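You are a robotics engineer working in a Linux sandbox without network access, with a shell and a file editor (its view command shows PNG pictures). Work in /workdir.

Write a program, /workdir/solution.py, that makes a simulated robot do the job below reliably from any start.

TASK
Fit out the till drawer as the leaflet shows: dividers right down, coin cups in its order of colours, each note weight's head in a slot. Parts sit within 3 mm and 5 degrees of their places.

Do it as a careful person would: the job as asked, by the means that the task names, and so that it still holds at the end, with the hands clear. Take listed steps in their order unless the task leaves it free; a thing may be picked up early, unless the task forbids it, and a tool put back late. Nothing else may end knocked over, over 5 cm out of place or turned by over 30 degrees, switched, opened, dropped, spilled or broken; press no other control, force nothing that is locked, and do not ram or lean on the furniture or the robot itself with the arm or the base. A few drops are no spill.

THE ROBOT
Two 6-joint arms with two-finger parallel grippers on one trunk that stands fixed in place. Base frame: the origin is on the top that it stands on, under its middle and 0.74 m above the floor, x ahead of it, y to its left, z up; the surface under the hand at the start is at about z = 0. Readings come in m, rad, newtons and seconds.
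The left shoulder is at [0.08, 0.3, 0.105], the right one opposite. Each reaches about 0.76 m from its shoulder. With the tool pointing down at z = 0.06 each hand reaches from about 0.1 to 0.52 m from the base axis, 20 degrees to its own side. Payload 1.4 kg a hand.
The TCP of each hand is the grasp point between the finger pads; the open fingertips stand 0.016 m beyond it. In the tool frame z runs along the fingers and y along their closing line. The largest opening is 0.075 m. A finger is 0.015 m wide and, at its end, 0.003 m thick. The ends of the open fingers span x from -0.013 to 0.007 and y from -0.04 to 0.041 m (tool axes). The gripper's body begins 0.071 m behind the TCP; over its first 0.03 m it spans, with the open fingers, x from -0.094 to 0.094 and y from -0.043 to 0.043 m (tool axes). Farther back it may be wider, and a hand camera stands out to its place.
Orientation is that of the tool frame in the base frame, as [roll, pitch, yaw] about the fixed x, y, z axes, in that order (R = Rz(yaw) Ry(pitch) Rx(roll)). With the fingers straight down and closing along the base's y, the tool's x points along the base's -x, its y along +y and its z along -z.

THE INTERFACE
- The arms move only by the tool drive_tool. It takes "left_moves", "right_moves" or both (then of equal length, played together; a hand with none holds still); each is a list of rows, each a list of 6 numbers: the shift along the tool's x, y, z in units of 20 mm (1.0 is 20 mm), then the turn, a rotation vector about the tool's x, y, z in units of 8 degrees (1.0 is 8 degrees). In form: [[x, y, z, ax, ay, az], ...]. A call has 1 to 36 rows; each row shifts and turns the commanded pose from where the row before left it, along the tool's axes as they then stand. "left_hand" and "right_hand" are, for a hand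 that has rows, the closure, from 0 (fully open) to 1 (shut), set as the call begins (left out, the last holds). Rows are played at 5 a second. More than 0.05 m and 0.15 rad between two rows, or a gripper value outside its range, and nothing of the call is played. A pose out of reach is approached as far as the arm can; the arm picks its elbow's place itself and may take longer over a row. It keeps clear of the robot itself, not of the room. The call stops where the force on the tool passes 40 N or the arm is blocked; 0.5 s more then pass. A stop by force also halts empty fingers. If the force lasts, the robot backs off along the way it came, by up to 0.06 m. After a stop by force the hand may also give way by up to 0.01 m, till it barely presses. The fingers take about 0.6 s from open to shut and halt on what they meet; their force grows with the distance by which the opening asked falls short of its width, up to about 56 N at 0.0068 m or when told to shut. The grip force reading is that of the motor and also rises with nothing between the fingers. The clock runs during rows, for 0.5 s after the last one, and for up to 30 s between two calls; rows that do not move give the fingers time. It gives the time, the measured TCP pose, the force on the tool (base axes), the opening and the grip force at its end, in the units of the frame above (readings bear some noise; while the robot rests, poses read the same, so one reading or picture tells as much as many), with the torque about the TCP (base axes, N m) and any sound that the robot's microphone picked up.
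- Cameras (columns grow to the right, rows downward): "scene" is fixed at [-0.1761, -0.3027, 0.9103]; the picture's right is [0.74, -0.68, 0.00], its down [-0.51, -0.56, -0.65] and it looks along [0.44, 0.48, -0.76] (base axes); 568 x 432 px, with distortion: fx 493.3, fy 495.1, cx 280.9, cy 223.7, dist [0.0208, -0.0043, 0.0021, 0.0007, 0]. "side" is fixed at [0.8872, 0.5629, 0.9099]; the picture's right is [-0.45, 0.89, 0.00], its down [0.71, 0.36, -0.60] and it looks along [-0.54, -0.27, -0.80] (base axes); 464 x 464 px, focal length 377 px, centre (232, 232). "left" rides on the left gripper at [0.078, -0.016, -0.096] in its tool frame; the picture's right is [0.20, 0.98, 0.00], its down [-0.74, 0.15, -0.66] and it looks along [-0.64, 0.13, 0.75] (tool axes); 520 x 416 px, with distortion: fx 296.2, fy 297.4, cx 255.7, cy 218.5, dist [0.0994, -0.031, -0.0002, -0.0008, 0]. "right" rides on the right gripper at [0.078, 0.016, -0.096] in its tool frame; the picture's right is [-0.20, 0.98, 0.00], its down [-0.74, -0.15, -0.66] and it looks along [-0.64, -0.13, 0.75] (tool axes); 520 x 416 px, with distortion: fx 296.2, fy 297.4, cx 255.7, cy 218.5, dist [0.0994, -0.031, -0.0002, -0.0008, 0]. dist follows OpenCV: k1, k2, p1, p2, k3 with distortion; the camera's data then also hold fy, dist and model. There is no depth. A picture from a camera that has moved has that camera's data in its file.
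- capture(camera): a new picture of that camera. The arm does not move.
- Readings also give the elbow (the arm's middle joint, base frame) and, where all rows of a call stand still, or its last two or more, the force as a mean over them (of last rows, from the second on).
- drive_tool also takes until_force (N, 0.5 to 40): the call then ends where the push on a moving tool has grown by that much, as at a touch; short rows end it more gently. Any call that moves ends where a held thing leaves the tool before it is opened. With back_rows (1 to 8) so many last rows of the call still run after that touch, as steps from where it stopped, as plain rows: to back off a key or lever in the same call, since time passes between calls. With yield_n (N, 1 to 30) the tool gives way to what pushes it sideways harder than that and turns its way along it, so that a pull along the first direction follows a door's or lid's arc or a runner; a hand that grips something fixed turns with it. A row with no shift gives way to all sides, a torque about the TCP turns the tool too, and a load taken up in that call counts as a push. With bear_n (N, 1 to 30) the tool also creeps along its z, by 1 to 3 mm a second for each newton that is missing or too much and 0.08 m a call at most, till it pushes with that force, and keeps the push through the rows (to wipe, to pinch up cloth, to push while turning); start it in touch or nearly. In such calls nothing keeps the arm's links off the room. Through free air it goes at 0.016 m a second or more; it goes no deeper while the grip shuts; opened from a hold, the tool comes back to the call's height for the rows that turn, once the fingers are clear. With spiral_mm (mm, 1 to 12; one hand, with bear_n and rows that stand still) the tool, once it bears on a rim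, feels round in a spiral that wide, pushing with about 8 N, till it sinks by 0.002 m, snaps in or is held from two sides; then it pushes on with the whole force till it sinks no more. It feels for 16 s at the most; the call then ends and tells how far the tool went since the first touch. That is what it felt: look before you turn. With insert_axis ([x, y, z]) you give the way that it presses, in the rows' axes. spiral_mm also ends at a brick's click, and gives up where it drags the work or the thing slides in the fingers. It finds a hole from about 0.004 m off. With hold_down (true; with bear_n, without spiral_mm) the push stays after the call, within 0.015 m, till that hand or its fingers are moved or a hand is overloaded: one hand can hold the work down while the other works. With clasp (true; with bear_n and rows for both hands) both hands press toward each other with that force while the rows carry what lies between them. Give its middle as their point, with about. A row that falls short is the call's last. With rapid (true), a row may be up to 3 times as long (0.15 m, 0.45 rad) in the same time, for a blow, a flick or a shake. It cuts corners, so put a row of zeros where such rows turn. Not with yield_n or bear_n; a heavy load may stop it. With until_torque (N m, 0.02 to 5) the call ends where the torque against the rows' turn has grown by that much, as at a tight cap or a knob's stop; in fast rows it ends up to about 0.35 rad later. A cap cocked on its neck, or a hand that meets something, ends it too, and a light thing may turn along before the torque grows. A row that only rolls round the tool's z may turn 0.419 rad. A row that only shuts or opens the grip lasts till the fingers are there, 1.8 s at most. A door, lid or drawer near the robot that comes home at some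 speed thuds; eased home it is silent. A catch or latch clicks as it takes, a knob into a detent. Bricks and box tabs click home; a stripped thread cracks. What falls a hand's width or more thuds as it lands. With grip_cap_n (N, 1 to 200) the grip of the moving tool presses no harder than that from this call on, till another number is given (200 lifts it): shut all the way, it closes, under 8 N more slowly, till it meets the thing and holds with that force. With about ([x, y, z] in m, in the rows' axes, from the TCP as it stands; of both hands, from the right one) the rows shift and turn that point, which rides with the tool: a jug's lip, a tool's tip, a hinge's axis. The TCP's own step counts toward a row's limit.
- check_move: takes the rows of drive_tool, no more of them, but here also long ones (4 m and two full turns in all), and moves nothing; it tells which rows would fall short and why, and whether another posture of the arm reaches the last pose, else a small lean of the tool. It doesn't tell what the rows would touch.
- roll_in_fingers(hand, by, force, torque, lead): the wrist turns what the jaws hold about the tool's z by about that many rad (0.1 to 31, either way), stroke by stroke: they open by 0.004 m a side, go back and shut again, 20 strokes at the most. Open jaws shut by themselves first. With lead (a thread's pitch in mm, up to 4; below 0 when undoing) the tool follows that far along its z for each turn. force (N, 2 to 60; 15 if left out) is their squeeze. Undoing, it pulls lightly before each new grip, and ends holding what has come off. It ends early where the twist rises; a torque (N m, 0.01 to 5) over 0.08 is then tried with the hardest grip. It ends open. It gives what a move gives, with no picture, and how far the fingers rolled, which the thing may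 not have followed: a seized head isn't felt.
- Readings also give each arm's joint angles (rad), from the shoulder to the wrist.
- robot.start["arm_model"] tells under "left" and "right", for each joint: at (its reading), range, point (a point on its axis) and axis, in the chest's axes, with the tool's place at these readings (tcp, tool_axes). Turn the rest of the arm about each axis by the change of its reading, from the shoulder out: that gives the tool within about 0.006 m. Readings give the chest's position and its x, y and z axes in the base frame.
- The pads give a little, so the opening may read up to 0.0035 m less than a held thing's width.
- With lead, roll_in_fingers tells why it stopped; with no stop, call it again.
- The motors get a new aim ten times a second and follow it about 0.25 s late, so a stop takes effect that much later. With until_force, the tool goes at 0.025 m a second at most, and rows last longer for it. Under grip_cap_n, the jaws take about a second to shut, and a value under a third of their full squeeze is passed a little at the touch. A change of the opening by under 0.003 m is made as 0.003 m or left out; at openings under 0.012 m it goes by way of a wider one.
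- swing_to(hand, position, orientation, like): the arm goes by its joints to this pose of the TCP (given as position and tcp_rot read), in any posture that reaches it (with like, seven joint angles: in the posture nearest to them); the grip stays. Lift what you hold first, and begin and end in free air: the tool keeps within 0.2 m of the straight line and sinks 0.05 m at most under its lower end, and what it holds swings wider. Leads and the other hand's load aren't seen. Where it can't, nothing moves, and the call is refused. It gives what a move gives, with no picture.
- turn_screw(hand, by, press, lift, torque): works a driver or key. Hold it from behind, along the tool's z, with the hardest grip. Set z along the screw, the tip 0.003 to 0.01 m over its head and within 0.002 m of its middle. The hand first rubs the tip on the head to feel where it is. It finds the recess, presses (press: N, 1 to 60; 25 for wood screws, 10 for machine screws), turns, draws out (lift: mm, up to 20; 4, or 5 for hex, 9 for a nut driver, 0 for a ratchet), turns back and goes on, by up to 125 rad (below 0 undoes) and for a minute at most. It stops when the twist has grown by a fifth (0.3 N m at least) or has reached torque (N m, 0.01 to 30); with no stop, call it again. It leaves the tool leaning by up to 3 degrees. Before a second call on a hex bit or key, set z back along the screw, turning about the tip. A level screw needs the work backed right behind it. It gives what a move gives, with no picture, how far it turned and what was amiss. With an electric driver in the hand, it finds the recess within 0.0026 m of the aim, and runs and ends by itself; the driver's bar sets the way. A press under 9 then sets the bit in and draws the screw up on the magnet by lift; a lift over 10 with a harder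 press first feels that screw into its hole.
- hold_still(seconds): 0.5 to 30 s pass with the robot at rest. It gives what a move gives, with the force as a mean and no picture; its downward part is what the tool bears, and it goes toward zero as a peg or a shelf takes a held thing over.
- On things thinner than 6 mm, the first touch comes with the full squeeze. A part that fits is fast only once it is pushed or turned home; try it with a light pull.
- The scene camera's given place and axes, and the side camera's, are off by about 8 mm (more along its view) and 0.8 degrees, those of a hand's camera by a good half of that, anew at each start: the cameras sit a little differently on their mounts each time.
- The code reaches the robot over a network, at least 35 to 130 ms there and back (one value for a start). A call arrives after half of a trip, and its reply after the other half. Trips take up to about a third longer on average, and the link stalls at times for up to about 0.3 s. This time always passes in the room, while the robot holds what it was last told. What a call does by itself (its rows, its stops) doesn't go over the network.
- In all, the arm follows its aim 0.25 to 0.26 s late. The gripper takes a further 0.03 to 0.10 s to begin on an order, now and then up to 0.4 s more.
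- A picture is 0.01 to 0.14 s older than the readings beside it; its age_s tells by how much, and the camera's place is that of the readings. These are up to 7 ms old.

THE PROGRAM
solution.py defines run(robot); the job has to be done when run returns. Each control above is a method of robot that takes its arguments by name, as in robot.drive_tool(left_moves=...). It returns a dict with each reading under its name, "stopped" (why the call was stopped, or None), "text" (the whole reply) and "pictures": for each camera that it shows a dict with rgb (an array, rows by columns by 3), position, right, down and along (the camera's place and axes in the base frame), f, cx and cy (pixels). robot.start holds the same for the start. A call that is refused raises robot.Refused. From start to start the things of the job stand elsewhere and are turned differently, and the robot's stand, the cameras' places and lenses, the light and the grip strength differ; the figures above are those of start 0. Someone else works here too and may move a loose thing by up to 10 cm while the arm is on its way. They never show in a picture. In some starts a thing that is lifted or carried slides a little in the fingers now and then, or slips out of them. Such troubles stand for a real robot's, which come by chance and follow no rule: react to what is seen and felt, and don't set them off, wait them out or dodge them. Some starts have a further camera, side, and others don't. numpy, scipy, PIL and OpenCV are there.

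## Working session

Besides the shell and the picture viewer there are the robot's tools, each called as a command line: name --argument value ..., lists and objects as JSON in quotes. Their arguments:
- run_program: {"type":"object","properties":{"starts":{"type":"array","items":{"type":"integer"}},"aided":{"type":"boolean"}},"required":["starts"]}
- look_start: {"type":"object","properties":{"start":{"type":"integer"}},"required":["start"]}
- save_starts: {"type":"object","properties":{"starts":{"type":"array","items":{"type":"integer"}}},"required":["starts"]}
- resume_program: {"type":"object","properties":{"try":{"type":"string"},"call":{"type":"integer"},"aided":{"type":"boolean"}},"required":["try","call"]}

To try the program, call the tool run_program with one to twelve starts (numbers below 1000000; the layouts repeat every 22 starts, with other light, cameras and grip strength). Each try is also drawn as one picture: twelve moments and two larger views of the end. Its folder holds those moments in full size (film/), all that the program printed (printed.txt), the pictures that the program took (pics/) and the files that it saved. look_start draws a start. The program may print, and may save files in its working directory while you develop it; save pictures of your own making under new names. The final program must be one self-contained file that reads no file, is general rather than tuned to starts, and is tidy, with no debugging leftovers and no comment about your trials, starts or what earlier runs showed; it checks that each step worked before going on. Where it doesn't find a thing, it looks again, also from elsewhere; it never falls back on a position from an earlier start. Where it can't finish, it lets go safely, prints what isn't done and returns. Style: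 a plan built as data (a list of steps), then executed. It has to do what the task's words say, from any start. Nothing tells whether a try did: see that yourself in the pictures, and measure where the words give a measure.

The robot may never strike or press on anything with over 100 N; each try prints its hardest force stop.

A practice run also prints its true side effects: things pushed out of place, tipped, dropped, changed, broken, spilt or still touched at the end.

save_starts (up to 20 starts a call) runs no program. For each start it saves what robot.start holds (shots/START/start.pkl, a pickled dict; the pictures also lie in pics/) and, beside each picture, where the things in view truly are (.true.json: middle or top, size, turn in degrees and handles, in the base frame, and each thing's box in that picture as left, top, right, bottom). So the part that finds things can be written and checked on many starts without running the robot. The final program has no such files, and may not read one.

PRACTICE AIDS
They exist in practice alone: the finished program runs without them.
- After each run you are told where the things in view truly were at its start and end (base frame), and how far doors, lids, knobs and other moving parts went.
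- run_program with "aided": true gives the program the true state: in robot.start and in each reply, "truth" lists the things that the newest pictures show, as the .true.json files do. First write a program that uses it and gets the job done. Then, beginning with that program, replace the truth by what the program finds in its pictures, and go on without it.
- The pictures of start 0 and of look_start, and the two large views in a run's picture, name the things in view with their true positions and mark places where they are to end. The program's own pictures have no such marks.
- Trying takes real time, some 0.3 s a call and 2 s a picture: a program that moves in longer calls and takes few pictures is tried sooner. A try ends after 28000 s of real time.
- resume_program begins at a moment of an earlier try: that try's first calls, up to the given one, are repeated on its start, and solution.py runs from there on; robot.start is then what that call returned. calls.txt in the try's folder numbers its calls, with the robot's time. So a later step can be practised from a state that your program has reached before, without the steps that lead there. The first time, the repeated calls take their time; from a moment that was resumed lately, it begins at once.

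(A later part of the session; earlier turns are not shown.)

```bash
cd /workdir && cat src/f_room.py src/h_eyes.py
```

```text
# ---------------------------------------------------------------- keeping clear, and finding ways

STAND = Shape([(-400, 45, -50, 50, 0, 1000)])                 # the pole between the arms
UNSEEN = Shape([(-100, 900, -900, 900, 0, 75), (490, 900, -900, 900, 0, 290)])
ROOMY = 14 * MM                                               # the gap that a travelling arm keeps
JOINT_EFFORT = np.array([1, 1, 1, 0.7, 0.7, 0.4])


class Part(Frame):
    """A thing on the table.  It has no pose until it has been found."""

    def __init__(self, estimate, name, shape, paint, rest=np.eye(4)):
        super().__init__(estimate)
        self.name, self.shape, self.paint, self.rest = name, shape, paint, rest

    @property
    def known(self):
        return self.local is not None and (not isinstance(self.parent, Part) or self.parent.known)

    def forget(self):
        self.parent = self.local = None

    @property
    def middle(self):
        return carry(self.pose, self.shape.middle)

    def balls(self, at):
        """Middles and radii of balls that enclose it at this pose."""
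        size = np.diff(self.shape.bounds)[:, 0]
        counts = np.ceil(size / 0.024).astype(int)
        grid = [low + (np.arange(n) + 0.5) * side / n for (low, _), side, n in zip(self.shape.bounds, size, counts)]
        middles = np.array(list(itertools.product(*grid)))
        return carry(at, middles), np.full(len(middles), 0.55 * (size / counts).max())


def ball_gaps(middles, radii, others, other_radii):
    """From each ball to the nearest of the other balls."""
    squares = (middles ** 2).sum(-1)[..., None] + (others ** 2).sum(-1) - 2 * middles @ others.T
    return (np.sqrt(np.maximum(squares, 0)) - other_radii).min(-1) - radii


def behind_balls(eye, points, middles, radii):
    """Whether one of the balls stands between the eye and each point.  Also takes arrays of eyes."""
    rays, middles = points - eye[..., None, :], middles - eye[..., None, :]
    reach = np.linalg.norm(rays, axis=-1, keepdims=True)
    along = (rays / reach) @ np.swapaxes(middles, -1, -2)
    inside = radii ** 2 - (middles ** 2).sum(-1)[..., None, :] + along ** 2
    return ((inside > 0) & (along > 0) & (along < reach)).any(-1)


class Room:
    """The arms and the things around them, as they are believed to stand."""

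    def __init__(self, robot):
        self.estimate = Estimate()
        self.arms = {hand: Arm(robot, self.estimate, hand) for hand in HANDS}
        self.random = np.random.default_rng(0)
        self.parts = []
        self.drawer = self.add("drawer", DRAWER, "green wood")
        self.rack = self.add("rack", RACK, "birch")
        self.leaflet = self.add("leaflet", LEAFLET, "white wood", LEAFLET_LEAN)
        self.dividers = [self.add("long divider", LONG, "walnut")] + [
            self.add("short divider", SHORT, "walnut") for _ in CROSSINGS]
        self.cups = {colour: self.add(colour + " cup", CUP, colour) for colour in CUP_COLOURS}
        self.weights = [self.add("note weight", WEIGHT, "brass") for _ in BAYS]
        for divider, x in zip(self.dividers, RACK_SLOTS):
            divider.put(flat_pose(x * MM, 0, np.pi / 2, 6 * MM), sigmas_of([3, 0.6, 0.3], [1.5, 0.2, 0.4]), self.rack)
        self.surveyed = False

    def add(self, *description):
        self.parts.append(Part(self.estimate, *description))
        return self.parts[-1]

    def family(self, part):
        return [part] + [other for other in self.parts if other.parent is part]

    def other(self, arm):
        return self.arms[HANDS[1 - HANDS.index(arm.hand)]]

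    def obstacles(self, but=()):
        held = [arm.held for arm in self.arms.values()]
        found = [(part.shape, part.pose) for part in self.parts if part.known and part not in [*but, *held]]
        return found + [(STAND, np.eye(4))] + ([] if self.surveyed else [(UNSEEN, np.eye(4))])

    def has_space_for(self, part):
        """Whether no other thing stands where this one is thought to be."""
        return all(shape.distance(carry(inverse(at), part.middle)) > (0.01 if shape is part.shape else 0)
                   for shape, at in self.obstacles(self.family(part)) if shape is not UNSEEN)

    def body(self, arm, q=None, opening=None, load=True):
        """The balls of the arm, and of what it holds, in these postures."""
        q = arm.tool.posture if q is None else q
        middles = arm.chain.balls(q, arm.opening if opening is None else opening)
        if arm.held is None or not load:
            return middles, BALL_RADII
        local, radii = arm.held.balls(arm.held.local)
        tool = arm.chain.tool(q)
        held = local @ np.swapaxes(tool[..., :3, :3], -1, -2) + tool[..., None, :3, 3]
        return np.concatenate([held, middles], -2), np.r_[radii, BALL_RADII]

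    def clearance(self, arm, q, opening=None, obstacles=None, load=True, alone=False):
        """The least gap between the arm and anything else, for each of these postures."""
        middles, radii = self.body(arm, q, opening, load)
        front = len(radii) - len(ARM_BALLS)
        folded = np.linalg.norm(middles[..., :front, None, :] - middles[..., None, -7:, :], axis=-1)
        folded = (folded - radii[:front, None] - radii[-7:]).min((-1, -2)) + 5 * MM
        middles, radii = middles[..., :-2, :], radii[:-2]
        gaps = middles[..., 2] - radii
        radii = np.broadcast_to(radii, gaps.shape)
        for shape, at in self.obstacles() if obstacles is None else obstacles:
            local = carry(inverse(at), middles)
            beyond = np.maximum(local - shape.bounds[:, 1], shape.bounds[:, 0] - local)
            near = np.maximum(np.maximum(beyond[..., 0], beyond[..., 1]), beyond[..., 2]) < radii + 0.04
            gaps[near] = np.minimum(gaps[near], shape.distance(local[near]) - radii[near])
        if not alone:
            gaps = np.minimum(gaps, ball_gaps(middles, radii, *self.body(self.other(arm))) - 0.015)
        return np.minimum(gaps.min(-1), np.minimum(folded, 0.04))

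    def is_free(self, arm, start, end, ends, roomy):
        """Whether the straight joint move keeps its distance; near its ends it may have less."""
        path = np.linspace(start, end, int(np.abs(end - start).max() / 0.035) + 3)
        needed = np.full(len(path), roomy)
        for posture, gap in ends:
            needed = np.minimum(needed, gap - 2 * MM + 0.03 * np.linalg.norm(path - posture, axis=1))
        return all((self.clearance(arm, path[part]) >= needed[part]).all() for part in (np.s_[2::5], np.s_[:]))

    def route(self, arm, goal, roomy):
        """The corners of a short free way to the goal, or None."""
        start = arm.tool.posture
        ends = [(q, self.clearance(arm, q)) for q in (start, goal)]
        if self.is_free(arm, start, goal, ends, roomy):
            return [start, goal]
        count = 500
        corners = start + self.random.choice([0, 0, 0.3, 0.5, 0.7, 1, 1], (count, 1)) * (goal - start)
        corners += self.random.uniform(0, 1, (count, 1)) ** 2 * (
            np.array([0, -0.5, -0.3, 0.2, 0, 0]) + self.random.normal(0, 1, (count, 6)) * [0.4, 0.4, 0.4, 0.4, 0.4, 0.6])
        corners = corners[arm.margin(corners) > 0.03]
        nodes = np.vstack([start, goal, corners[self.clearance(arm, corners) > roomy][:120]])
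        lengths = np.linalg.norm((nodes[:, None] - nodes) * JOINT_EFFORT, axis=-1) + 0.05
        checked = set()
        for _ in range(400):
            before = shortest_path(lengths, indices=1, return_predecessors=True)[1]
            if before[0] < 0:
                break
            way = [0]
            while way[-1] != 1:
                way.append(before[way[-1]])
            for a, b in zip(way, way[1:]):
                if (a, b) not in checked and not self.is_free(arm, nodes[a], nodes[b], ends, roomy):
                    lengths[a, b] = lengths[b, a] = np.inf
                    break
                checked.add((a, b))
            else:
                return list(nodes[way])
        return None

    def travel(self, arm, goal, opening=None):
        for roomy in (ROOMY, ROOMY, 0.6 * ROOMY, 0.3 * ROOMY):
            corners = self.route(arm, goal, roomy)
            if corners is not None:
                if arm.follow(arm.paced(corners, 0.022 if arm.held else 0.03), opening):
                    return
                raise Trouble(f"the {arm.hand} arm was stopped on its way")
        raise Trouble(f"no free way for the {arm.hand} arm")

    def vantages(self, arm, points, distances, subject=None, avoid=None):
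        """Free postures from which the arm's camera sees these points, the best first."""
        count, uniform = 12000, self.random.uniform
        aims = Rotation.from_euler("ZYZ", np.c_[uniform(0, 2 * np.pi, count), np.arccos(uniform(-1, -0.45, count)),
                                                uniform(0, 2 * np.pi, count)])
        away = uniform(*distances, count)
        cameras = np.tile(np.eye(4), (count, 1, 1))
        cameras[:, :3, 3] = points.mean(0) - away[:, None] * aims.as_matrix()[:, :, 2]
        cameras[:, :3, :3] = (aims * Rotation.from_rotvec(uniform([-0.5, -0.4, 0], [-0.1, 0.4, 0], (count, 3)))).as_matrix()
        postures = arm.chain.solve(cameras @ inverse(arm.camera.local))
        usable = np.flatnonzero(arm.margin(postures) > 0.05)[:500]
        usable = usable[self.clearance(arm, postures[usable]) > 1.5 * ROOMY]
        if len(usable) == 0:
            return []
        postures, cameras, away = postures[usable], cameras[usable], away[usable]
        own, radii = self.body(arm, postures)
        eyes = cameras[:, :3, 3]
        local = (points - eyes[:, None]) @ cameras[:, :3, :3]
        seen = (np.abs(local[..., 0]) < 0.76 * local[..., 2]) & (np.abs(local[..., 1]) < 0.64 * local[..., 2])
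        before_lens = np.linalg.norm(own[0] - eyes[0], axis=1) > 0.06
        for balls in ((own[:, before_lens], radii[before_lens]), self.body(self.other(arm), load=False)):
            seen &= ~behind_balls(eyes, points, *balls)
        effort = np.linalg.norm((postures - arm.tool.posture) * JOINT_EFFORT, axis=1)
        worth = seen.mean(1) * (distances[0] / away) ** 0.5 * (eyes[:, 2] / away) ** 0.3 - 0.02 * effort
        if avoid:
            worth[ball_gaps(own, radii, *avoid).min(-1) < 0.04] = -1
        best = [i for i in np.argsort(-worth)[:40] if worth[i] > 0]
        for shape, at in self.obstacles([subject]):
            for i in best if shape is not UNSEEN else []:
                worth[i] *= 1 - 0.9 * shape.hides(carry(inverse(at), eyes[i]), carry(inverse(at), points)).mean()
        return [postures[i] for i in sorted(best, key=lambda i: -worth[i])]


# ---------------------------------------------------------------- looking at things

TABLE_TINT = (-0.07, 0.1, -0.65)
Find = namedtuple("Find", "quality pose")


def is_good(found):
    return found.score > 0.4 and found.length > 70 and found.share > 0.3


class Eyes:
    """Takes pictures and brings the room's beliefs into line with them."""

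    def __init__(self, robot, room):
        self.robot, self.room = robot, room
        self.cameras = {hand: arm.camera for hand, arm in room.arms.items()}
        for name, picture in robot.start["pictures"].items():
            if name not in HANDS:
                self.cameras[name] = Frame(room.estimate)
                self.cameras[name].put(camera_pose(picture), sigmas_of([10, 10, 20], 1.0))
        self.table_tints = {name: [] for name in self.cameras}

    def take(self, name):
        return self.develop(name, self.robot.capture(camera=name)["pictures"][name])

    def develop(self, name, picture):
        """Makes a view of a picture, balancing its colours on the table, the bluest large thing in sight."""
        view = View(picture, self.cameras[name])
        points = carry(inverse(view.camera.pose), self.room.random.uniform([0.05, -0.45, 0], [0.55, 0.45, 0], (800, 3)))
        points = points[view.inside(view.project(points)) & (points[:, 2] > 0.05)]
        self.table_tints[name] += list(sample(view.tints, view.project(points[~self.hider(view, None)(points)])))
        tints = np.array(self.table_tints[name] or [TABLE_TINT])
        blueness = tints[:, 1] - tints[:, 0]
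        view.tints -= np.median(tints[np.abs(blueness - np.percentile(blueness, 80, method="nearest")) < 0.06], 0)
        return view

    def hider(self, view, part):
        """A test of whether the robot or another thing hides points, given in the camera's frame."""
        back = inverse(view.camera.pose)
        bodies = [self.room.body(arm, load=False) for arm in self.room.arms.values()]
        middles, radii = carry(back, np.vstack([body[0] for body in bodies])), np.tile(BALL_RADII, 2)
        keep = np.linalg.norm(middles, axis=1) > 0.055
        others = [(other.shape, inverse(back @ other.pose)) for other in self.room.parts
                  if other.known and other is not part]

        def hidden(points):
            eye = np.zeros(3)
            out = behind_balls(eye, points, middles[keep], radii[keep] + MM)
            for shape, into in others:
                middle = carry(inverse(into), shape.middle)
                near = ~out & behind_balls(eye, 10 * points, middle[None], np.array([shape.radius]))
                near |= ~out & (np.linalg.norm(middle) < shape.radius)
                if near.any():
                    out[near] = shape.hides(into[:3, 3], carry(into, points[near]))
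            return out
        return hidden

    def believe(self, view, part, found):
        """Takes a fit into the filter, less what the guess had added to it."""
        jacobian = part.jacobian(view.camera)
        step = to_twist(inverse(part.seen_from(view.camera)) @ found.pose)
        pull = found.information @ step + np.linalg.solve(part.spread(view.camera) + 1e-12 * np.eye(6), step)
        floor = np.diag(sigmas_of(0.15, 0.15 * MM / part.shape.radius / DEG) ** 2)
        soften = np.linalg.inv(np.eye(6) + found.information @ floor)
        self.room.estimate.absorb(jacobian, soften @ found.information, soften @ pull)

    def measure(self, view, part):
        return fit(view, part, part.seen_from(view.camera), part.spread(view.camera),
                   self.hider(view, part), self.room.random)

    def track(self, view):
        """Measures every known thing that shows well enough.  Gives the fits."""
        fits = {}
        for part in sorted((part for part in self.room.parts if part.known), key=lambda part: part.parent is not None):
            fits[part] = found = self.measure(view, part)
            if is_good(found):
                self.believe(view, part, found)
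        return fits

    def try_place(self, view, part, at, pattern):
        """Puts a thing, with what it carries, about here and fits it to the view.  Tells how well it fits."""
        part.put(flat_pose(*at), sigmas_of([300, 300, 0.3], [0.1, 0.1, 4 if part.shape.radius > 0.1 else 8]))
        reach = np.linalg.norm(part.pose[:3, 3] - view.camera.pose[:3, 3])
        self.room.estimate.absorb(part.jacobian(view.camera)[:2], np.eye(2) / (0.015 * reach) ** 2, np.zeros(2))
        part.shift(part.rest)
        fits = []
        for member in self.room.family(part):
            fits.append(self.measure(view, member))
            if fits[-1].length > 70 and fits[-1].score > 0.25:
                self.believe(view, member, fits[-1])
        lengths = [found.length for found in fits]
        if sum(lengths) < 100 or np.mean([found.share for found in fits]) < 0.6:
            return 0
        score, weakest = np.average([(found.score, found.weakest) for found in fits], 0, lengths)
        at, hidden, painted = part.seen_from(view.camera), self.hider(view, part), []
        for paint, spots in pattern.marks.items():
            spots = carry(inverse(part.rest), spots)
            seen = carry(at, spots[~part.shape.hides(inverse(at)[:3, 3], spots)])
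            pixels = view.project(seen[view.inside(view.project(seen)) & ~hidden(seen)])
            painted.append((sample(view.paint(paint), pixels).sum() + 0.5) / (len(pixels) + 1))
        return np.cbrt(score * weakest * min(painted))

    def unexplained(self, view):
        """Marks the pixels that show neither the robot nor a known thing."""
        mask = np.ones(view.image.shape[:2], np.float32)
        back = inverse(view.camera.pose)
        for part in self.room.parts:
            if part.known:
                for box in part.shape.boxes:
                    corners = carry(back @ part.pose, list(itertools.product(*box)))
                    if corners[:, 2].min() > 0.02:
                        cv2.fillConvexPoly(mask, cv2.convexHull(view.project(corners).round().astype(np.int32)), 0)
        for arm in self.room.arms.values():
            for middle, radius in zip(carry(back, self.room.body(arm, load=False)[0]), BALL_RADII):
                if middle[2] > 1.5 * radius and np.abs(middle[:2]).max() < 1.2 * middle[2]:
                    cv2.circle(mask, view.project(middle).round().astype(int), int(view.focal[0] * radius / middle[2]), 0, -1)
        return cv2.erode(mask, np.ones((5, 5)))

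    def search(self, view, part, enough):
        """Seeks a thing anew and takes its best place if that fits well enough.  Gives the fit and the pose."""
        estimate, random = self.room.estimate, self.room.random
        pattern = template([(member.shape, part.rest if member is part else member.local, member.paint)
                            for member in self.room.family(part)], random)
        kept = estimate.save()
        part.forget()
        blank, best = estimate.save(), Find(0, None)
        for place in propose(view, pattern, self.unexplained(view), random):
            quality = self.try_place(view, part, place, pattern)
            if quality > best.quality and self.room.has_space_for(part):
                best = Find(quality, part.pose)
                kept = estimate.save() if quality >= enough else kept
            estimate.restore(blank)
        estimate.restore(kept)
        return best

    def is_turned_round(self, view, part):
        """Whether the edges that only one of its ends has speak for the thing standing the other way round."""
        poses = [part.seen_from(view.camera) @ turn for turn in (np.eye(4), HALF_TURN)]
        lines = [outline(view, part.shape, at, self.hider(view, part)) for at in poses]
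        support = []
        for own, other in (lines, lines[::-1]):
            if min(len(own.pixels), len(other.pixels)) < 8:
                return False
            apart = np.linalg.norm(own.pixels[:, None] - other.pixels, axis=-1).min(1) > 2.5
            offsets, worth = edge_candidates(view, part.paint, own, 2)
            support.append(((worth * np.exp(-0.5 * offsets ** 2)).max(1) - 0.3)[apart].sum())
        return support[1] > max(support[0], 0) + 1.5
```

```bash
cd /workdir && cat src/g_vision.py src/i_grips.py
```

```text
# ---------------------------------------------------------------- fitting edge models to a picture

Outline = namedtuple("Outline", "points pixels normals inward share")
Fit = namedtuple("Fit", "pose information score length share weakest", defaults=(np.zeros((6, 6)), 0, 0, 0, 0))


def sample(image, pixels):
    pixels = np.asarray(pixels, np.float32)
    if pixels.size == 0:
        return np.zeros(pixels.shape[:-1] + image.shape[2:], np.float32)
    table = pixels.reshape(len(pixels), -1, 2)
    values = cv2.remap(image, table, None, cv2.INTER_LINEAR, borderMode=cv2.BORDER_CONSTANT)
    return values.reshape(pixels.shape[:-1] + image.shape[2:])


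class View:
    """A picture, with its lens and with what is worked out from its colours."""

    def __init__(self, picture, camera):
        self.camera = camera
        self.image = cv2.GaussianBlur(picture["rgb"].astype(np.float32) / 255, (0, 0), 0.6)
        self.size = np.array(self.image.shape[1::-1])
        self.focal = np.array([picture["f"], picture.get("fy", picture["f"])])
        self.centre = np.array([picture["cx"], picture["cy"]]) - 0.5
        self.lens = np.array(picture.get("dist", np.zeros(5)), float)
        soft = cv2.GaussianBlur(self.image, (0, 0), 0.7)
        level = 8 * (0.15 + soft.mean(2, keepdims=True))
        across, down = cv2.Sobel(soft, -1, 1, 0) / level, cv2.Sobel(soft, -1, 0, 1) / level
        grain = np.dstack([(across ** 2 - down ** 2).sum(2), (2 * across * down).sum(2)])
        self.grain = grain / (np.linalg.norm(grain, axis=2, keepdims=True) + 0.04 ** 2)
        logs = np.log(self.image + 0.03)
        self.tints = np.dstack([logs[..., 0] - logs[..., 1], logs[..., 2] - logs[..., 1], logs.mean(2)])
        self.cache = {}

    def project(self, points):
        """Pixels of points that are given in the camera's frame."""
        flat = np.clip(points[..., :2] / np.maximum(points[..., 2:], 1e-3), -2, 2)
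        x, y = flat[..., 0], flat[..., 1]
        k1, k2, p1, p2, k3 = self.lens
        r2 = np.minimum(x * x + y * y, 2.0)
        gain = 1 + r2 * (k1 + r2 * (k2 + r2 * k3))
        return self.centre + self.focal * np.stack([x * gain + 2 * p1 * x * y + p2 * (r2 + 2 * x * x),
                                                    y * gain + 2 * p2 * x * y + p1 * (r2 + 2 * y * y)], -1)

    def inside(self, pixels):
        return ((pixels > 3) & (pixels < self.size - 4)).all(-1)

    def slopes(self, at, points):
        """The pixels of a body's points, and how they move with a small shift and turn of the body."""
        seen = carry(at, points)
        pixels = self.project(seen)
        shift = (self.project(seen[:, None] + 1e-5 * at[:3, :3].T) - pixels[:, None]).swapaxes(1, 2) / 1e-5
        return pixels, np.concatenate([shift, np.cross(points[:, None], shift)], 2)

    def paint(self, names):
        """How well each pixel matches one of these paints, from 0 to 1.  The tints must be balanced."""
        if names not in self.cache:
            matches = []
            for paint in (PAINTS[name] for name in names.split()):
                hue, level, line = self.tints[..., :2], self.tints[..., 2], np.array(paint.line, np.float32)
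                width = paint.width + 0.006 / (self.image.mean(2) + 0.03)
                outside = np.maximum(np.maximum(paint.levels[0] - level, level - paint.levels[1]), 0) / 0.25
                for start, way in zip(line, np.diff(line, axis=0)):
                    off = hue - start - np.clip((hue - start) @ way / (way @ way), 0, 1)[..., None] * way
                    matches.append(1 / (1 + ((off[..., 0] ** 2 + off[..., 1] ** 2) / width ** 2 + outside ** 2) ** 2))
            if "brass" in names or "white" in names:
                matches.append(np.clip((self.image[..., :2].min(2) - 0.9) * 20, 0, 1))
            self.cache[names] = np.max(matches, 0).astype(np.float32)
        return self.cache[names]

    def field(self, paint, blur):
        """The direction of the edges beside this paint, and the paint itself, blurred."""
        if (paint, blur) not in self.cache:
            near = 0.3 + 0.7 * cv2.dilate(self.paint(paint), np.ones((5, 5)))
            self.cache[paint, blur] = cv2.GaussianBlur(
                np.dstack([self.grain * near[..., None] * (0.6 + 0.55 * blur), self.paint(paint)]), (0, 0), blur)
        return self.cache[paint, blur]


def outline(view, shape, at, hidden):
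    """The edge samples that the picture should show, some three pixels apart."""
    eye = inverse(at)[:3, 3]
    edges = shape.edges(eye)
    seen = carry(at, edges.points)
    pixels = view.project(seen)
    ways = view.project(seen + (edges.ways * edges.length[:, None]) @ at[:3, :3].T) - pixels
    chosen = np.flatnonzero((np.arange(len(seen)) * 0.618) % 1 < np.linalg.norm(ways, axis=1) / 3)
    chosen = chosen[~shape.hides(eye, edges.points[chosen])]
    possible = max(len(chosen), 1)
    chosen = chosen[view.inside(pixels[chosen]) & (seen[chosen, 2] > 0.03)]
    chosen = chosen[~hidden(seen[chosen])]
    normals = unit(ways[chosen]) @ [[0, 1], [-1, 0]]
    over = view.project(seen[chosen, None] + MM * edges.faces[chosen] @ at[:3, :3].T) - pixels[chosen, None]
    inward = np.sign((over * normals[:, None]).sum(2)).sum(1) / 2
    return Outline(edges.points[chosen], pixels[chosen], normals, inward, len(chosen) / possible)


def edge_candidates(view, paint, lines, reach):
    """Along each sample's normal: the offsets of the steps in colour, and how much each looks the part."""
    steps = np.arange(-reach - 2, reach + 2.1, 0.5)
    across = lines.pixels[:, None] + steps[:, None] * lines.normals[:, None]
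    along = lines.normals[:, None] @ [[0, 1.2], [-1.2, 0]]
    colours = sum(sample(view.image, across + k * along) for k in (-1, 0, 1)) / 3
    level = 0.15 + (colours[:, 4:] + colours[:, :-4]).mean(2) / 2
    change = np.linalg.norm(colours[:, 4:] - colours[:, :-4], axis=2)
    before, here, after = change[:, 1:-3], change[:, 2:-2], change[:, 3:-1]
    peak = (here > before) & (here >= after)
    offsets = steps[4:-4] + 0.25 * peak * (before - after) / np.minimum(before - 2 * here + after, -1e-9)
    strength = peak * np.clip((here / level[:, 2:-2] - 0.03) / 0.15, 0, 1)
    painted = sample(view.paint(paint), across)
    behind, ahead, inward = painted[:, :-8], painted[:, 8:], lines.inward[:, None]
    own, other = np.where(inward > 0, ahead, behind), np.where(inward > 0, behind, ahead)
    fitting = np.where(inward == 0, np.maximum(own, other) * (0.6 + 0.4 * np.minimum(own, other)), own * (1 - 0.3 * other))
    return offsets, strength * (0.15 + 0.85 * fitting)


def rough_fits(view, paint, guess, lines, root, random):
    """Anneals a swarm of poses, drawn around the guess, on blurred edges.  Gives its best ones."""
    some = random.permutation(len(lines.points))[:160]
    pixels, slopes = view.slopes(guess, lines.points[some])
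    slopes = slopes @ root
    x, y = lines.normals[some].T
    wanted = np.stack([x * x - y * y, 2 * x * y, np.full(len(x), 0.3)], 1) / len(x)
    metric = np.einsum("nij,nik->jk", slopes, slopes) / len(x)
    swarm, step = random.normal(0, 1.2, (700, 6)), np.sqrt(np.trace(metric))
    while True:
        blur = 2.0 ** np.clip(np.round(np.log2(0.35 * step)), 0, 3)
        places = pixels + (swarm @ slopes.reshape(-1, 6).T).reshape(len(swarm), -1, 2)
        scores = sample(view.field(paint, blur), places).reshape(len(swarm), -1) @ wanted.ravel()
        best = swarm[np.argsort(0.006 * (swarm ** 2).sum(1) - scores)[:50]]
        step *= 0.7
        if step < 0.8:
            break
        jitter = np.linalg.cholesky(np.linalg.inv(np.eye(6) * 3 + 8 * metric / step ** 2))
        swarm = np.vstack([best, np.repeat(best, 10, 0) + random.normal(0, 1, (500, 6)) @ jitter.T])
    distinct = []
    for member in best:
        if all((member - other) @ metric @ (member - other) > 5 for other in distinct):
            distinct.append(member)
    return [guess @ from_twist(root @ member) for member in distinct[:3]]


def refine(view, part, at, guess, prior, hidden):
    """Draws the pose onto the nearest edges, held back by the prior's information about the guess."""
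    for turn, reach in enumerate((4, 3, 2, 2)):
        if turn % 2 == 0:
            lines = outline(view, part.shape, at, hidden)
        if len(lines.points) < 8:
            return Fit(at)
        lines = lines._replace(pixels=view.project(carry(at, lines.points)))
        offsets, worth = edge_candidates(view, part.paint, lines, reach)
        chosen = np.arange(len(offsets)), (worth * np.exp(-2 * (offsets / reach) ** 2)).argmax(1)
        offsets, worth = offsets[chosen], worth[chosen]
        rows = np.einsum("ni,nij->nj", lines.normals, view.slopes(at, lines.points)[1])
        astray, step = to_twist(inverse(guess) @ at), np.zeros(6)
        for width in (0.6 * reach, 0.4 * reach, 0.3 * reach):
            weights = worth / (1 + ((offsets - rows @ step) / width) ** 2) ** 2 / 0.5 ** 2
            information = rows.T @ (rows * weights[:, None])
            step = np.linalg.solve(information + prior, rows.T @ (weights * offsets) - prior @ astray)
        at = at @ from_twist(step)
    matched = worth * np.exp(-0.5 * ((offsets - rows @ step) / 0.8) ** 2)
    facing = (lines.normals @ turns(2, np.arange(12) * np.pi / 12)[:, :2, 0].T) ** 6
    weakest = (matched @ facing / (facing.sum(0) + 2)).min()
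    return Fit(at, information, matched.mean(), 3 * len(worth), lines.share, weakest)


def fit(view, part, guess, spread, hidden, random):
    """The part's best pose in the camera's frame, near the guess, whose errors have this spread."""
    lines = outline(view, part.shape, guess, hidden)
    if len(lines.points) < 8:
        return Fit(guess)
    root = np.linalg.cholesky(spread + 1e-12 * np.eye(6))
    prior = np.linalg.inv(root @ root.T)
    doubt = np.sqrt(((view.slopes(guess, lines.points)[1] @ root) ** 2).sum((1, 2)).mean())
    starts = [guess] + (rough_fits(view, part.paint, guess, lines, root, random) if doubt > 1.2 else [])

    def merit(found):
        astray = to_twist(inverse(guess) @ found.pose)
        return found.score * min(1, found.length / (2.4 * len(lines.points))) - 0.004 * astray @ prior @ astray

    return max((refine(view, part, at, guess, prior, hidden) for at in starts), key=merit)


# ---------------------------------------------------------------- searching a picture for a thing

Template = namedtuple("Template", "points ways marks")


def template(members, random):
    """What is seen from most sides of a group of (shape, pose, paint): edges, and spots of each paint."""
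    eyes = np.vstack([[0, 0, 2], turns(2, np.arange(8) * np.pi / 4) @ [1, 0, 1.6]])

    def exposed(points):
        hidden = [np.any([shape.hides(carry(inverse(at), eye), carry(inverse(at), points))
                          for shape, at, _ in members], 0) for eye in eyes]
        return random.permutation(np.flatnonzero(np.sum(hidden, 0) <= 3))

    edges = [(shape.edges(carry(inverse(at), eyes[0])), at) for shape, at, _ in members]
    points = np.vstack([carry(at, some.points) for some, at in edges])
    ways = np.vstack([some.ways @ at[:3, :3].T for some, at in edges])
    chosen, marks = exposed(points)[:130], {}
    for shape, at, paint in members:
        for name, boxes in zip(paint.split(), shape.patches):
            sizes = np.diff(boxes)[..., 0]
            areas = (sizes.prod(1, keepdims=True) / sizes).ravel()
            box, axis = np.divmod(random.choice(len(areas), 300, p=areas / areas.sum()), 3)
            shares = random.uniform(0.1, 0.9, (300, 3))
            shares[np.arange(300), axis] = random.integers(0, 2, 300)
            marks.setdefault(name, []).extend(carry(at, boxes[box, :, 0] + shares * sizes[box]))
    marks = {name: np.array(spots)[exposed(np.array(spots))[:40]] for name, spots in marks.items()}
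    return Template(points[chosen], ways[chosen], marks)


def propose(view, pattern, unexplained, random, count=6):
    """The likeliest places (x, y, yaw) of a template on the table."""
    camera = view.camera.pose
    paint = " ".join(pattern.marks)
    spots = np.vstack(list(pattern.marks.values()))
    rows, columns = np.nonzero(cv2.erode(view.paint(paint) * unexplained, np.ones((2, 2))) > 0.5)
    flat = cv2.undistortPoints((np.c_[columns, rows] - view.centre)[:, None] / view.focal, np.eye(3), view.lens) \
        if len(rows) > 30 else np.zeros((0, 1, 2))
    rays = np.c_[flat[:, 0], np.ones(len(flat))] @ camera[:3, :3].T
    ground = camera[:3, 3] + rays * ((spots[:, 2].mean() - camera[2, 3]) / np.minimum(rays[:, 2], -1e-3))[:, None]
    on_table = (ground[:, 0] > -0.1) & (ground[:, 0] < 0.85) & (np.abs(ground[:, 1]) < 0.85)
    if on_table.sum() < 30:
        return []
    rays, ground = rays[on_table], ground[on_table]
    crowd = np.unique(np.floor(ground[:, :2] / 0.015), axis=0, return_inverse=True)[1].ravel()
    chances = 1 / np.sqrt(np.bincount(crowd)[crowd])
    draws = 5000
    rays = rays[random.choice(len(rays), draws, p=chances / chances.sum())]
    yaws = random.uniform(-np.pi, np.pi, draws)
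    spot = (turns(2, yaws) @ spots[random.integers(0, len(spots), draws), :, None])[..., 0]
    places = np.c_[(camera[:3, 3] + rays * ((spot[:, 2] - camera[2, 3]) / rays[:, 2])[:, None] - spot)[:, :2], yaws]
    size = np.linalg.norm(pattern.points[:, :2], axis=1).mean()
    pixel = np.median(np.linalg.norm(ground - camera[:3, 3], axis=1)) / view.focal[0]

    def scores(places, blur):
        turned = (camera[:3, :3].T @ turns(2, places[:, 2])).swapaxes(1, 2).astype(np.float32)
        origins = carry(inverse(camera), np.c_[places[:, :2], np.zeros(len(places))])[:, None].astype(np.float32)
        seen, ways = pattern.points @ turned + origins, pattern.ways @ turned
        ways = unit(ways[..., :2] * seen[..., 2:] - seen[..., :2] * ways[..., 2:])
        grain = sample(view.field(paint, blur), view.project(seen))
        total = (grain[..., 0] * (ways[..., 1] ** 2 - ways[..., 0] ** 2) - grain[..., 1] * 2 * ways[..., 0] * ways[..., 1]).mean(1)
        return total + 0.4 * np.mean([sample(view.field(name, blur), view.project(points @ turned + origins))[..., 2].mean(1)
                                      for name, points in pattern.marks.items()], 0)

    def distinct(places, values, most):
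        kept = []
        for place in places[np.argsort(-values)[:800]]:
            if len(kept) < most and all(np.hypot(*(place - other)[:2]) > 0.3 * size
                                        or abs(wrap(place[2] - other[2])) > 0.5 for other in kept):
                kept.append(place)
        return np.array(kept)

    blur = 2.0 ** np.clip(np.round(np.log2(size / pixel / 12)), 1, 3)
    places, step = distinct(places, scores(places, blur), 4 * count), 0.15 * size
    while step > 0.6 * pixel:
        blur = max(min(blur, 2.0 ** np.round(np.log2(0.6 * step / pixel))), 2.0 if size > 0.08 else 1.0)
        tried = places[:, None] + random.normal(0, step, (len(places), 40, 3)) * [1, 1, 1 / size] * (np.arange(40) > 0)[:, None]
        values = scores(tried.reshape(-1, 3), blur).reshape(len(places), -1)
        places, step = tried[np.arange(len(places)), values.argmax(1)], 0.65 * step
    values = scores(places, blur)
    return distinct(places[values > 0.25], values[values > 0.25], count)


# ---------------------------------------------------------------- choosing grips, and places to change them

PAD = 6 * MM                         # the middle of the finger pads lies this far beyond the TCP
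RISE = 72 * MM                       # a lift that takes any thing over the drawer's rim
Grip = namedtuple("Grip", "pose spot width opening cost")
Leg = namedtuple("Leg", "cost arm part grip place final")


def grips_on(shape, spots, yaws, width, opening):
    """The grips from above that leave the open fingers clear.  A spot is x, y and z in mm, and a cost."""
    fingers = HAND_BALLS[:, :3] + np.outer(HAND_BALLS[:, 4], [0, opening * MM / 2, 0])
    grips = []
    for (x, y, z, cost), yaw, lean in itertools.product(spots, yaws, range(-48, 49, 8)):
        spot = flat_pose(x * MM, y * MM, yaw * DEG, z * MM)
        grip = spot @ pose(turn=(0, np.pi + lean * DEG, 0)) @ pose((0, 0, -PAD))
        if (shape.distance(carry(grip, fingers)) - HAND_BALLS[:, 3]).min() > 2 * MM:
            grips.append(Grip(grip, spot, width * MM, opening * MM, cost + (lean / 30) ** 2))
    return grips


GRIPS = {
    LONG: grips_on(LONG, [(x, 0, 33, (x / 60) ** 2) for x in (-110, -60, -42, -22, 22, 42, 60, 110)], (0, 180), 6, 24),
    SHORT: grips_on(SHORT, [(x, 0, 33, (x / 50) ** 2) for x in (-90, -75, -15, 0, 15, 30, 50, 75)], (0, 180), 6, 24),
    CUP: grips_on(CUP, [(0, y, z, (y / 20) ** 2 + (z - 29) / 6) for y in range(-15, 16, 5) for z in (29, 35)], (90, 270), 4, 24)
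    + grips_on(CUP, [(x, 0, 24, 1) for x in (-6, 6)], (0, 180), 64, 75),
    WEIGHT: grips_on(WEIGHT, [(0, -0.8, 32, 0)], range(0, 360, 15), 12, 34),
}


class Planner:
    """Finds the next move that brings a thing to its place: straight there, or by way of the table."""

    CHANGE = 3.0                     # what putting a thing down on the way costs

    def __init__(self, room):
        self.room = room

    def strains(self, arm, places, grips):
        """For each place and grip, a cost that grows as the arm nears its limits on the way up from there."""
        tools = np.asarray(places)[:, None] @ np.array([grip.pose for grip in grips])
        margin = np.min([arm.margin(arm.chain.solve(lifted(tools, height))) for height in (0, RISE)], 0)
        return np.where(margin > 0.05, 0.15 / np.maximum(margin, 0.05), np.inf)

    def is_clear(self, leg, place):
        """Whether the open hand can come down on the thing at this place."""
        tools = np.array([lifted(place @ leg.grip.pose, height) for height in (0, 0.02, 0.045, RISE)])
        return self.room.clearance(leg.arm, leg.arm.chain.solve(tools), leg.grip.opening,
                                   self.room.obstacles([leg.part]), load=False, alone=True).min() > 2.5 * MM

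    def options(self, part, places):
        """The legs that end at one of these places, with any arm and grip that can be used there."""
        legs, grips = [], GRIPS[part.shape]
        for arm in self.room.arms.values():
            costs = self.strains(arm, places, grips) + [grip.cost for grip in grips]
            legs += [Leg(costs[i, k], arm, part, grips[k], places[i], True) for i, k in np.argwhere(costs < np.inf)]
        return [leg for leg in legs if self.is_clear(leg, leg.place)]

    def free_spots(self, part):
        """Poses on the table between the arms that leave room round the thing, and a cost for crowding."""
        spots = np.array([flat_pose(*spot) for spot in itertools.product(
            np.arange(0.11, 0.48, 0.025), np.arange(-0.35, 0.36, 0.025), np.arange(0, 360, 20) * DEG)])
        local, radii = part.balls(np.eye(4))
        middles = local @ np.swapaxes(spots[:, :3, :3], 1, 2) + spots[:, None, :3, 3]
        gaps = np.min([shape.distance(carry(inverse(at), middles)) for shape, at in self.room.obstacles([part])]
                      + [np.linalg.norm(middles[..., :2] - arm.chain.base[:2], axis=-1) - 0.11
                         for arm in self.room.arms.values()], 0)
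        gaps = np.minimum(gaps - radii, middles[..., 0] - 0.06).min(1)
        return spots[gaps > 0.01], 0.02 / gaps[gaps > 0.01]

    def cheapest(self, spots, legs):
        """For each spot: the least cost of using one of these legs' grips there, and that leg."""
        legs = sorted(legs, key=lambda leg: leg.cost)[:80]
        costs = np.hstack([self.strains(leg.arm, spots, [leg.grip]) + leg.cost for leg in legs])
        return costs.min(1), [legs[i] for i in costs.argmin(1)]

    def next_leg(self, part, goals):
        """The first leg of the best way to one of the goals, with the cost of the whole way, or None."""
        picks, puts = self.options(part, [part.pose]), self.options(part, goals)
        ways = [put._replace(cost=pick.cost + put.cost - put.grip.cost) for pick in picks for put in puts
                if pick.arm is put.arm and pick.grip is put.grip]
        if picks and puts and all(way.cost > 2 * self.CHANGE for way in ways):
            spots, crowding = self.free_spots(part)
            (first_costs, firsts), (second_costs, seconds) = self.cheapest(spots, picks), self.cheapest(spots, puts)
            costs = first_costs + second_costs + crowding + self.CHANGE
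            ways += itertools.islice((
                firsts[i]._replace(cost=costs[i], place=spots[i], final=False) for i in np.argsort(costs)[:300]
                if costs[i] < np.inf and self.is_clear(firsts[i], spots[i]) and self.is_clear(seconds[i], spots[i])), 1)
        return min(ways, key=lambda way: way.cost, default=None)
```

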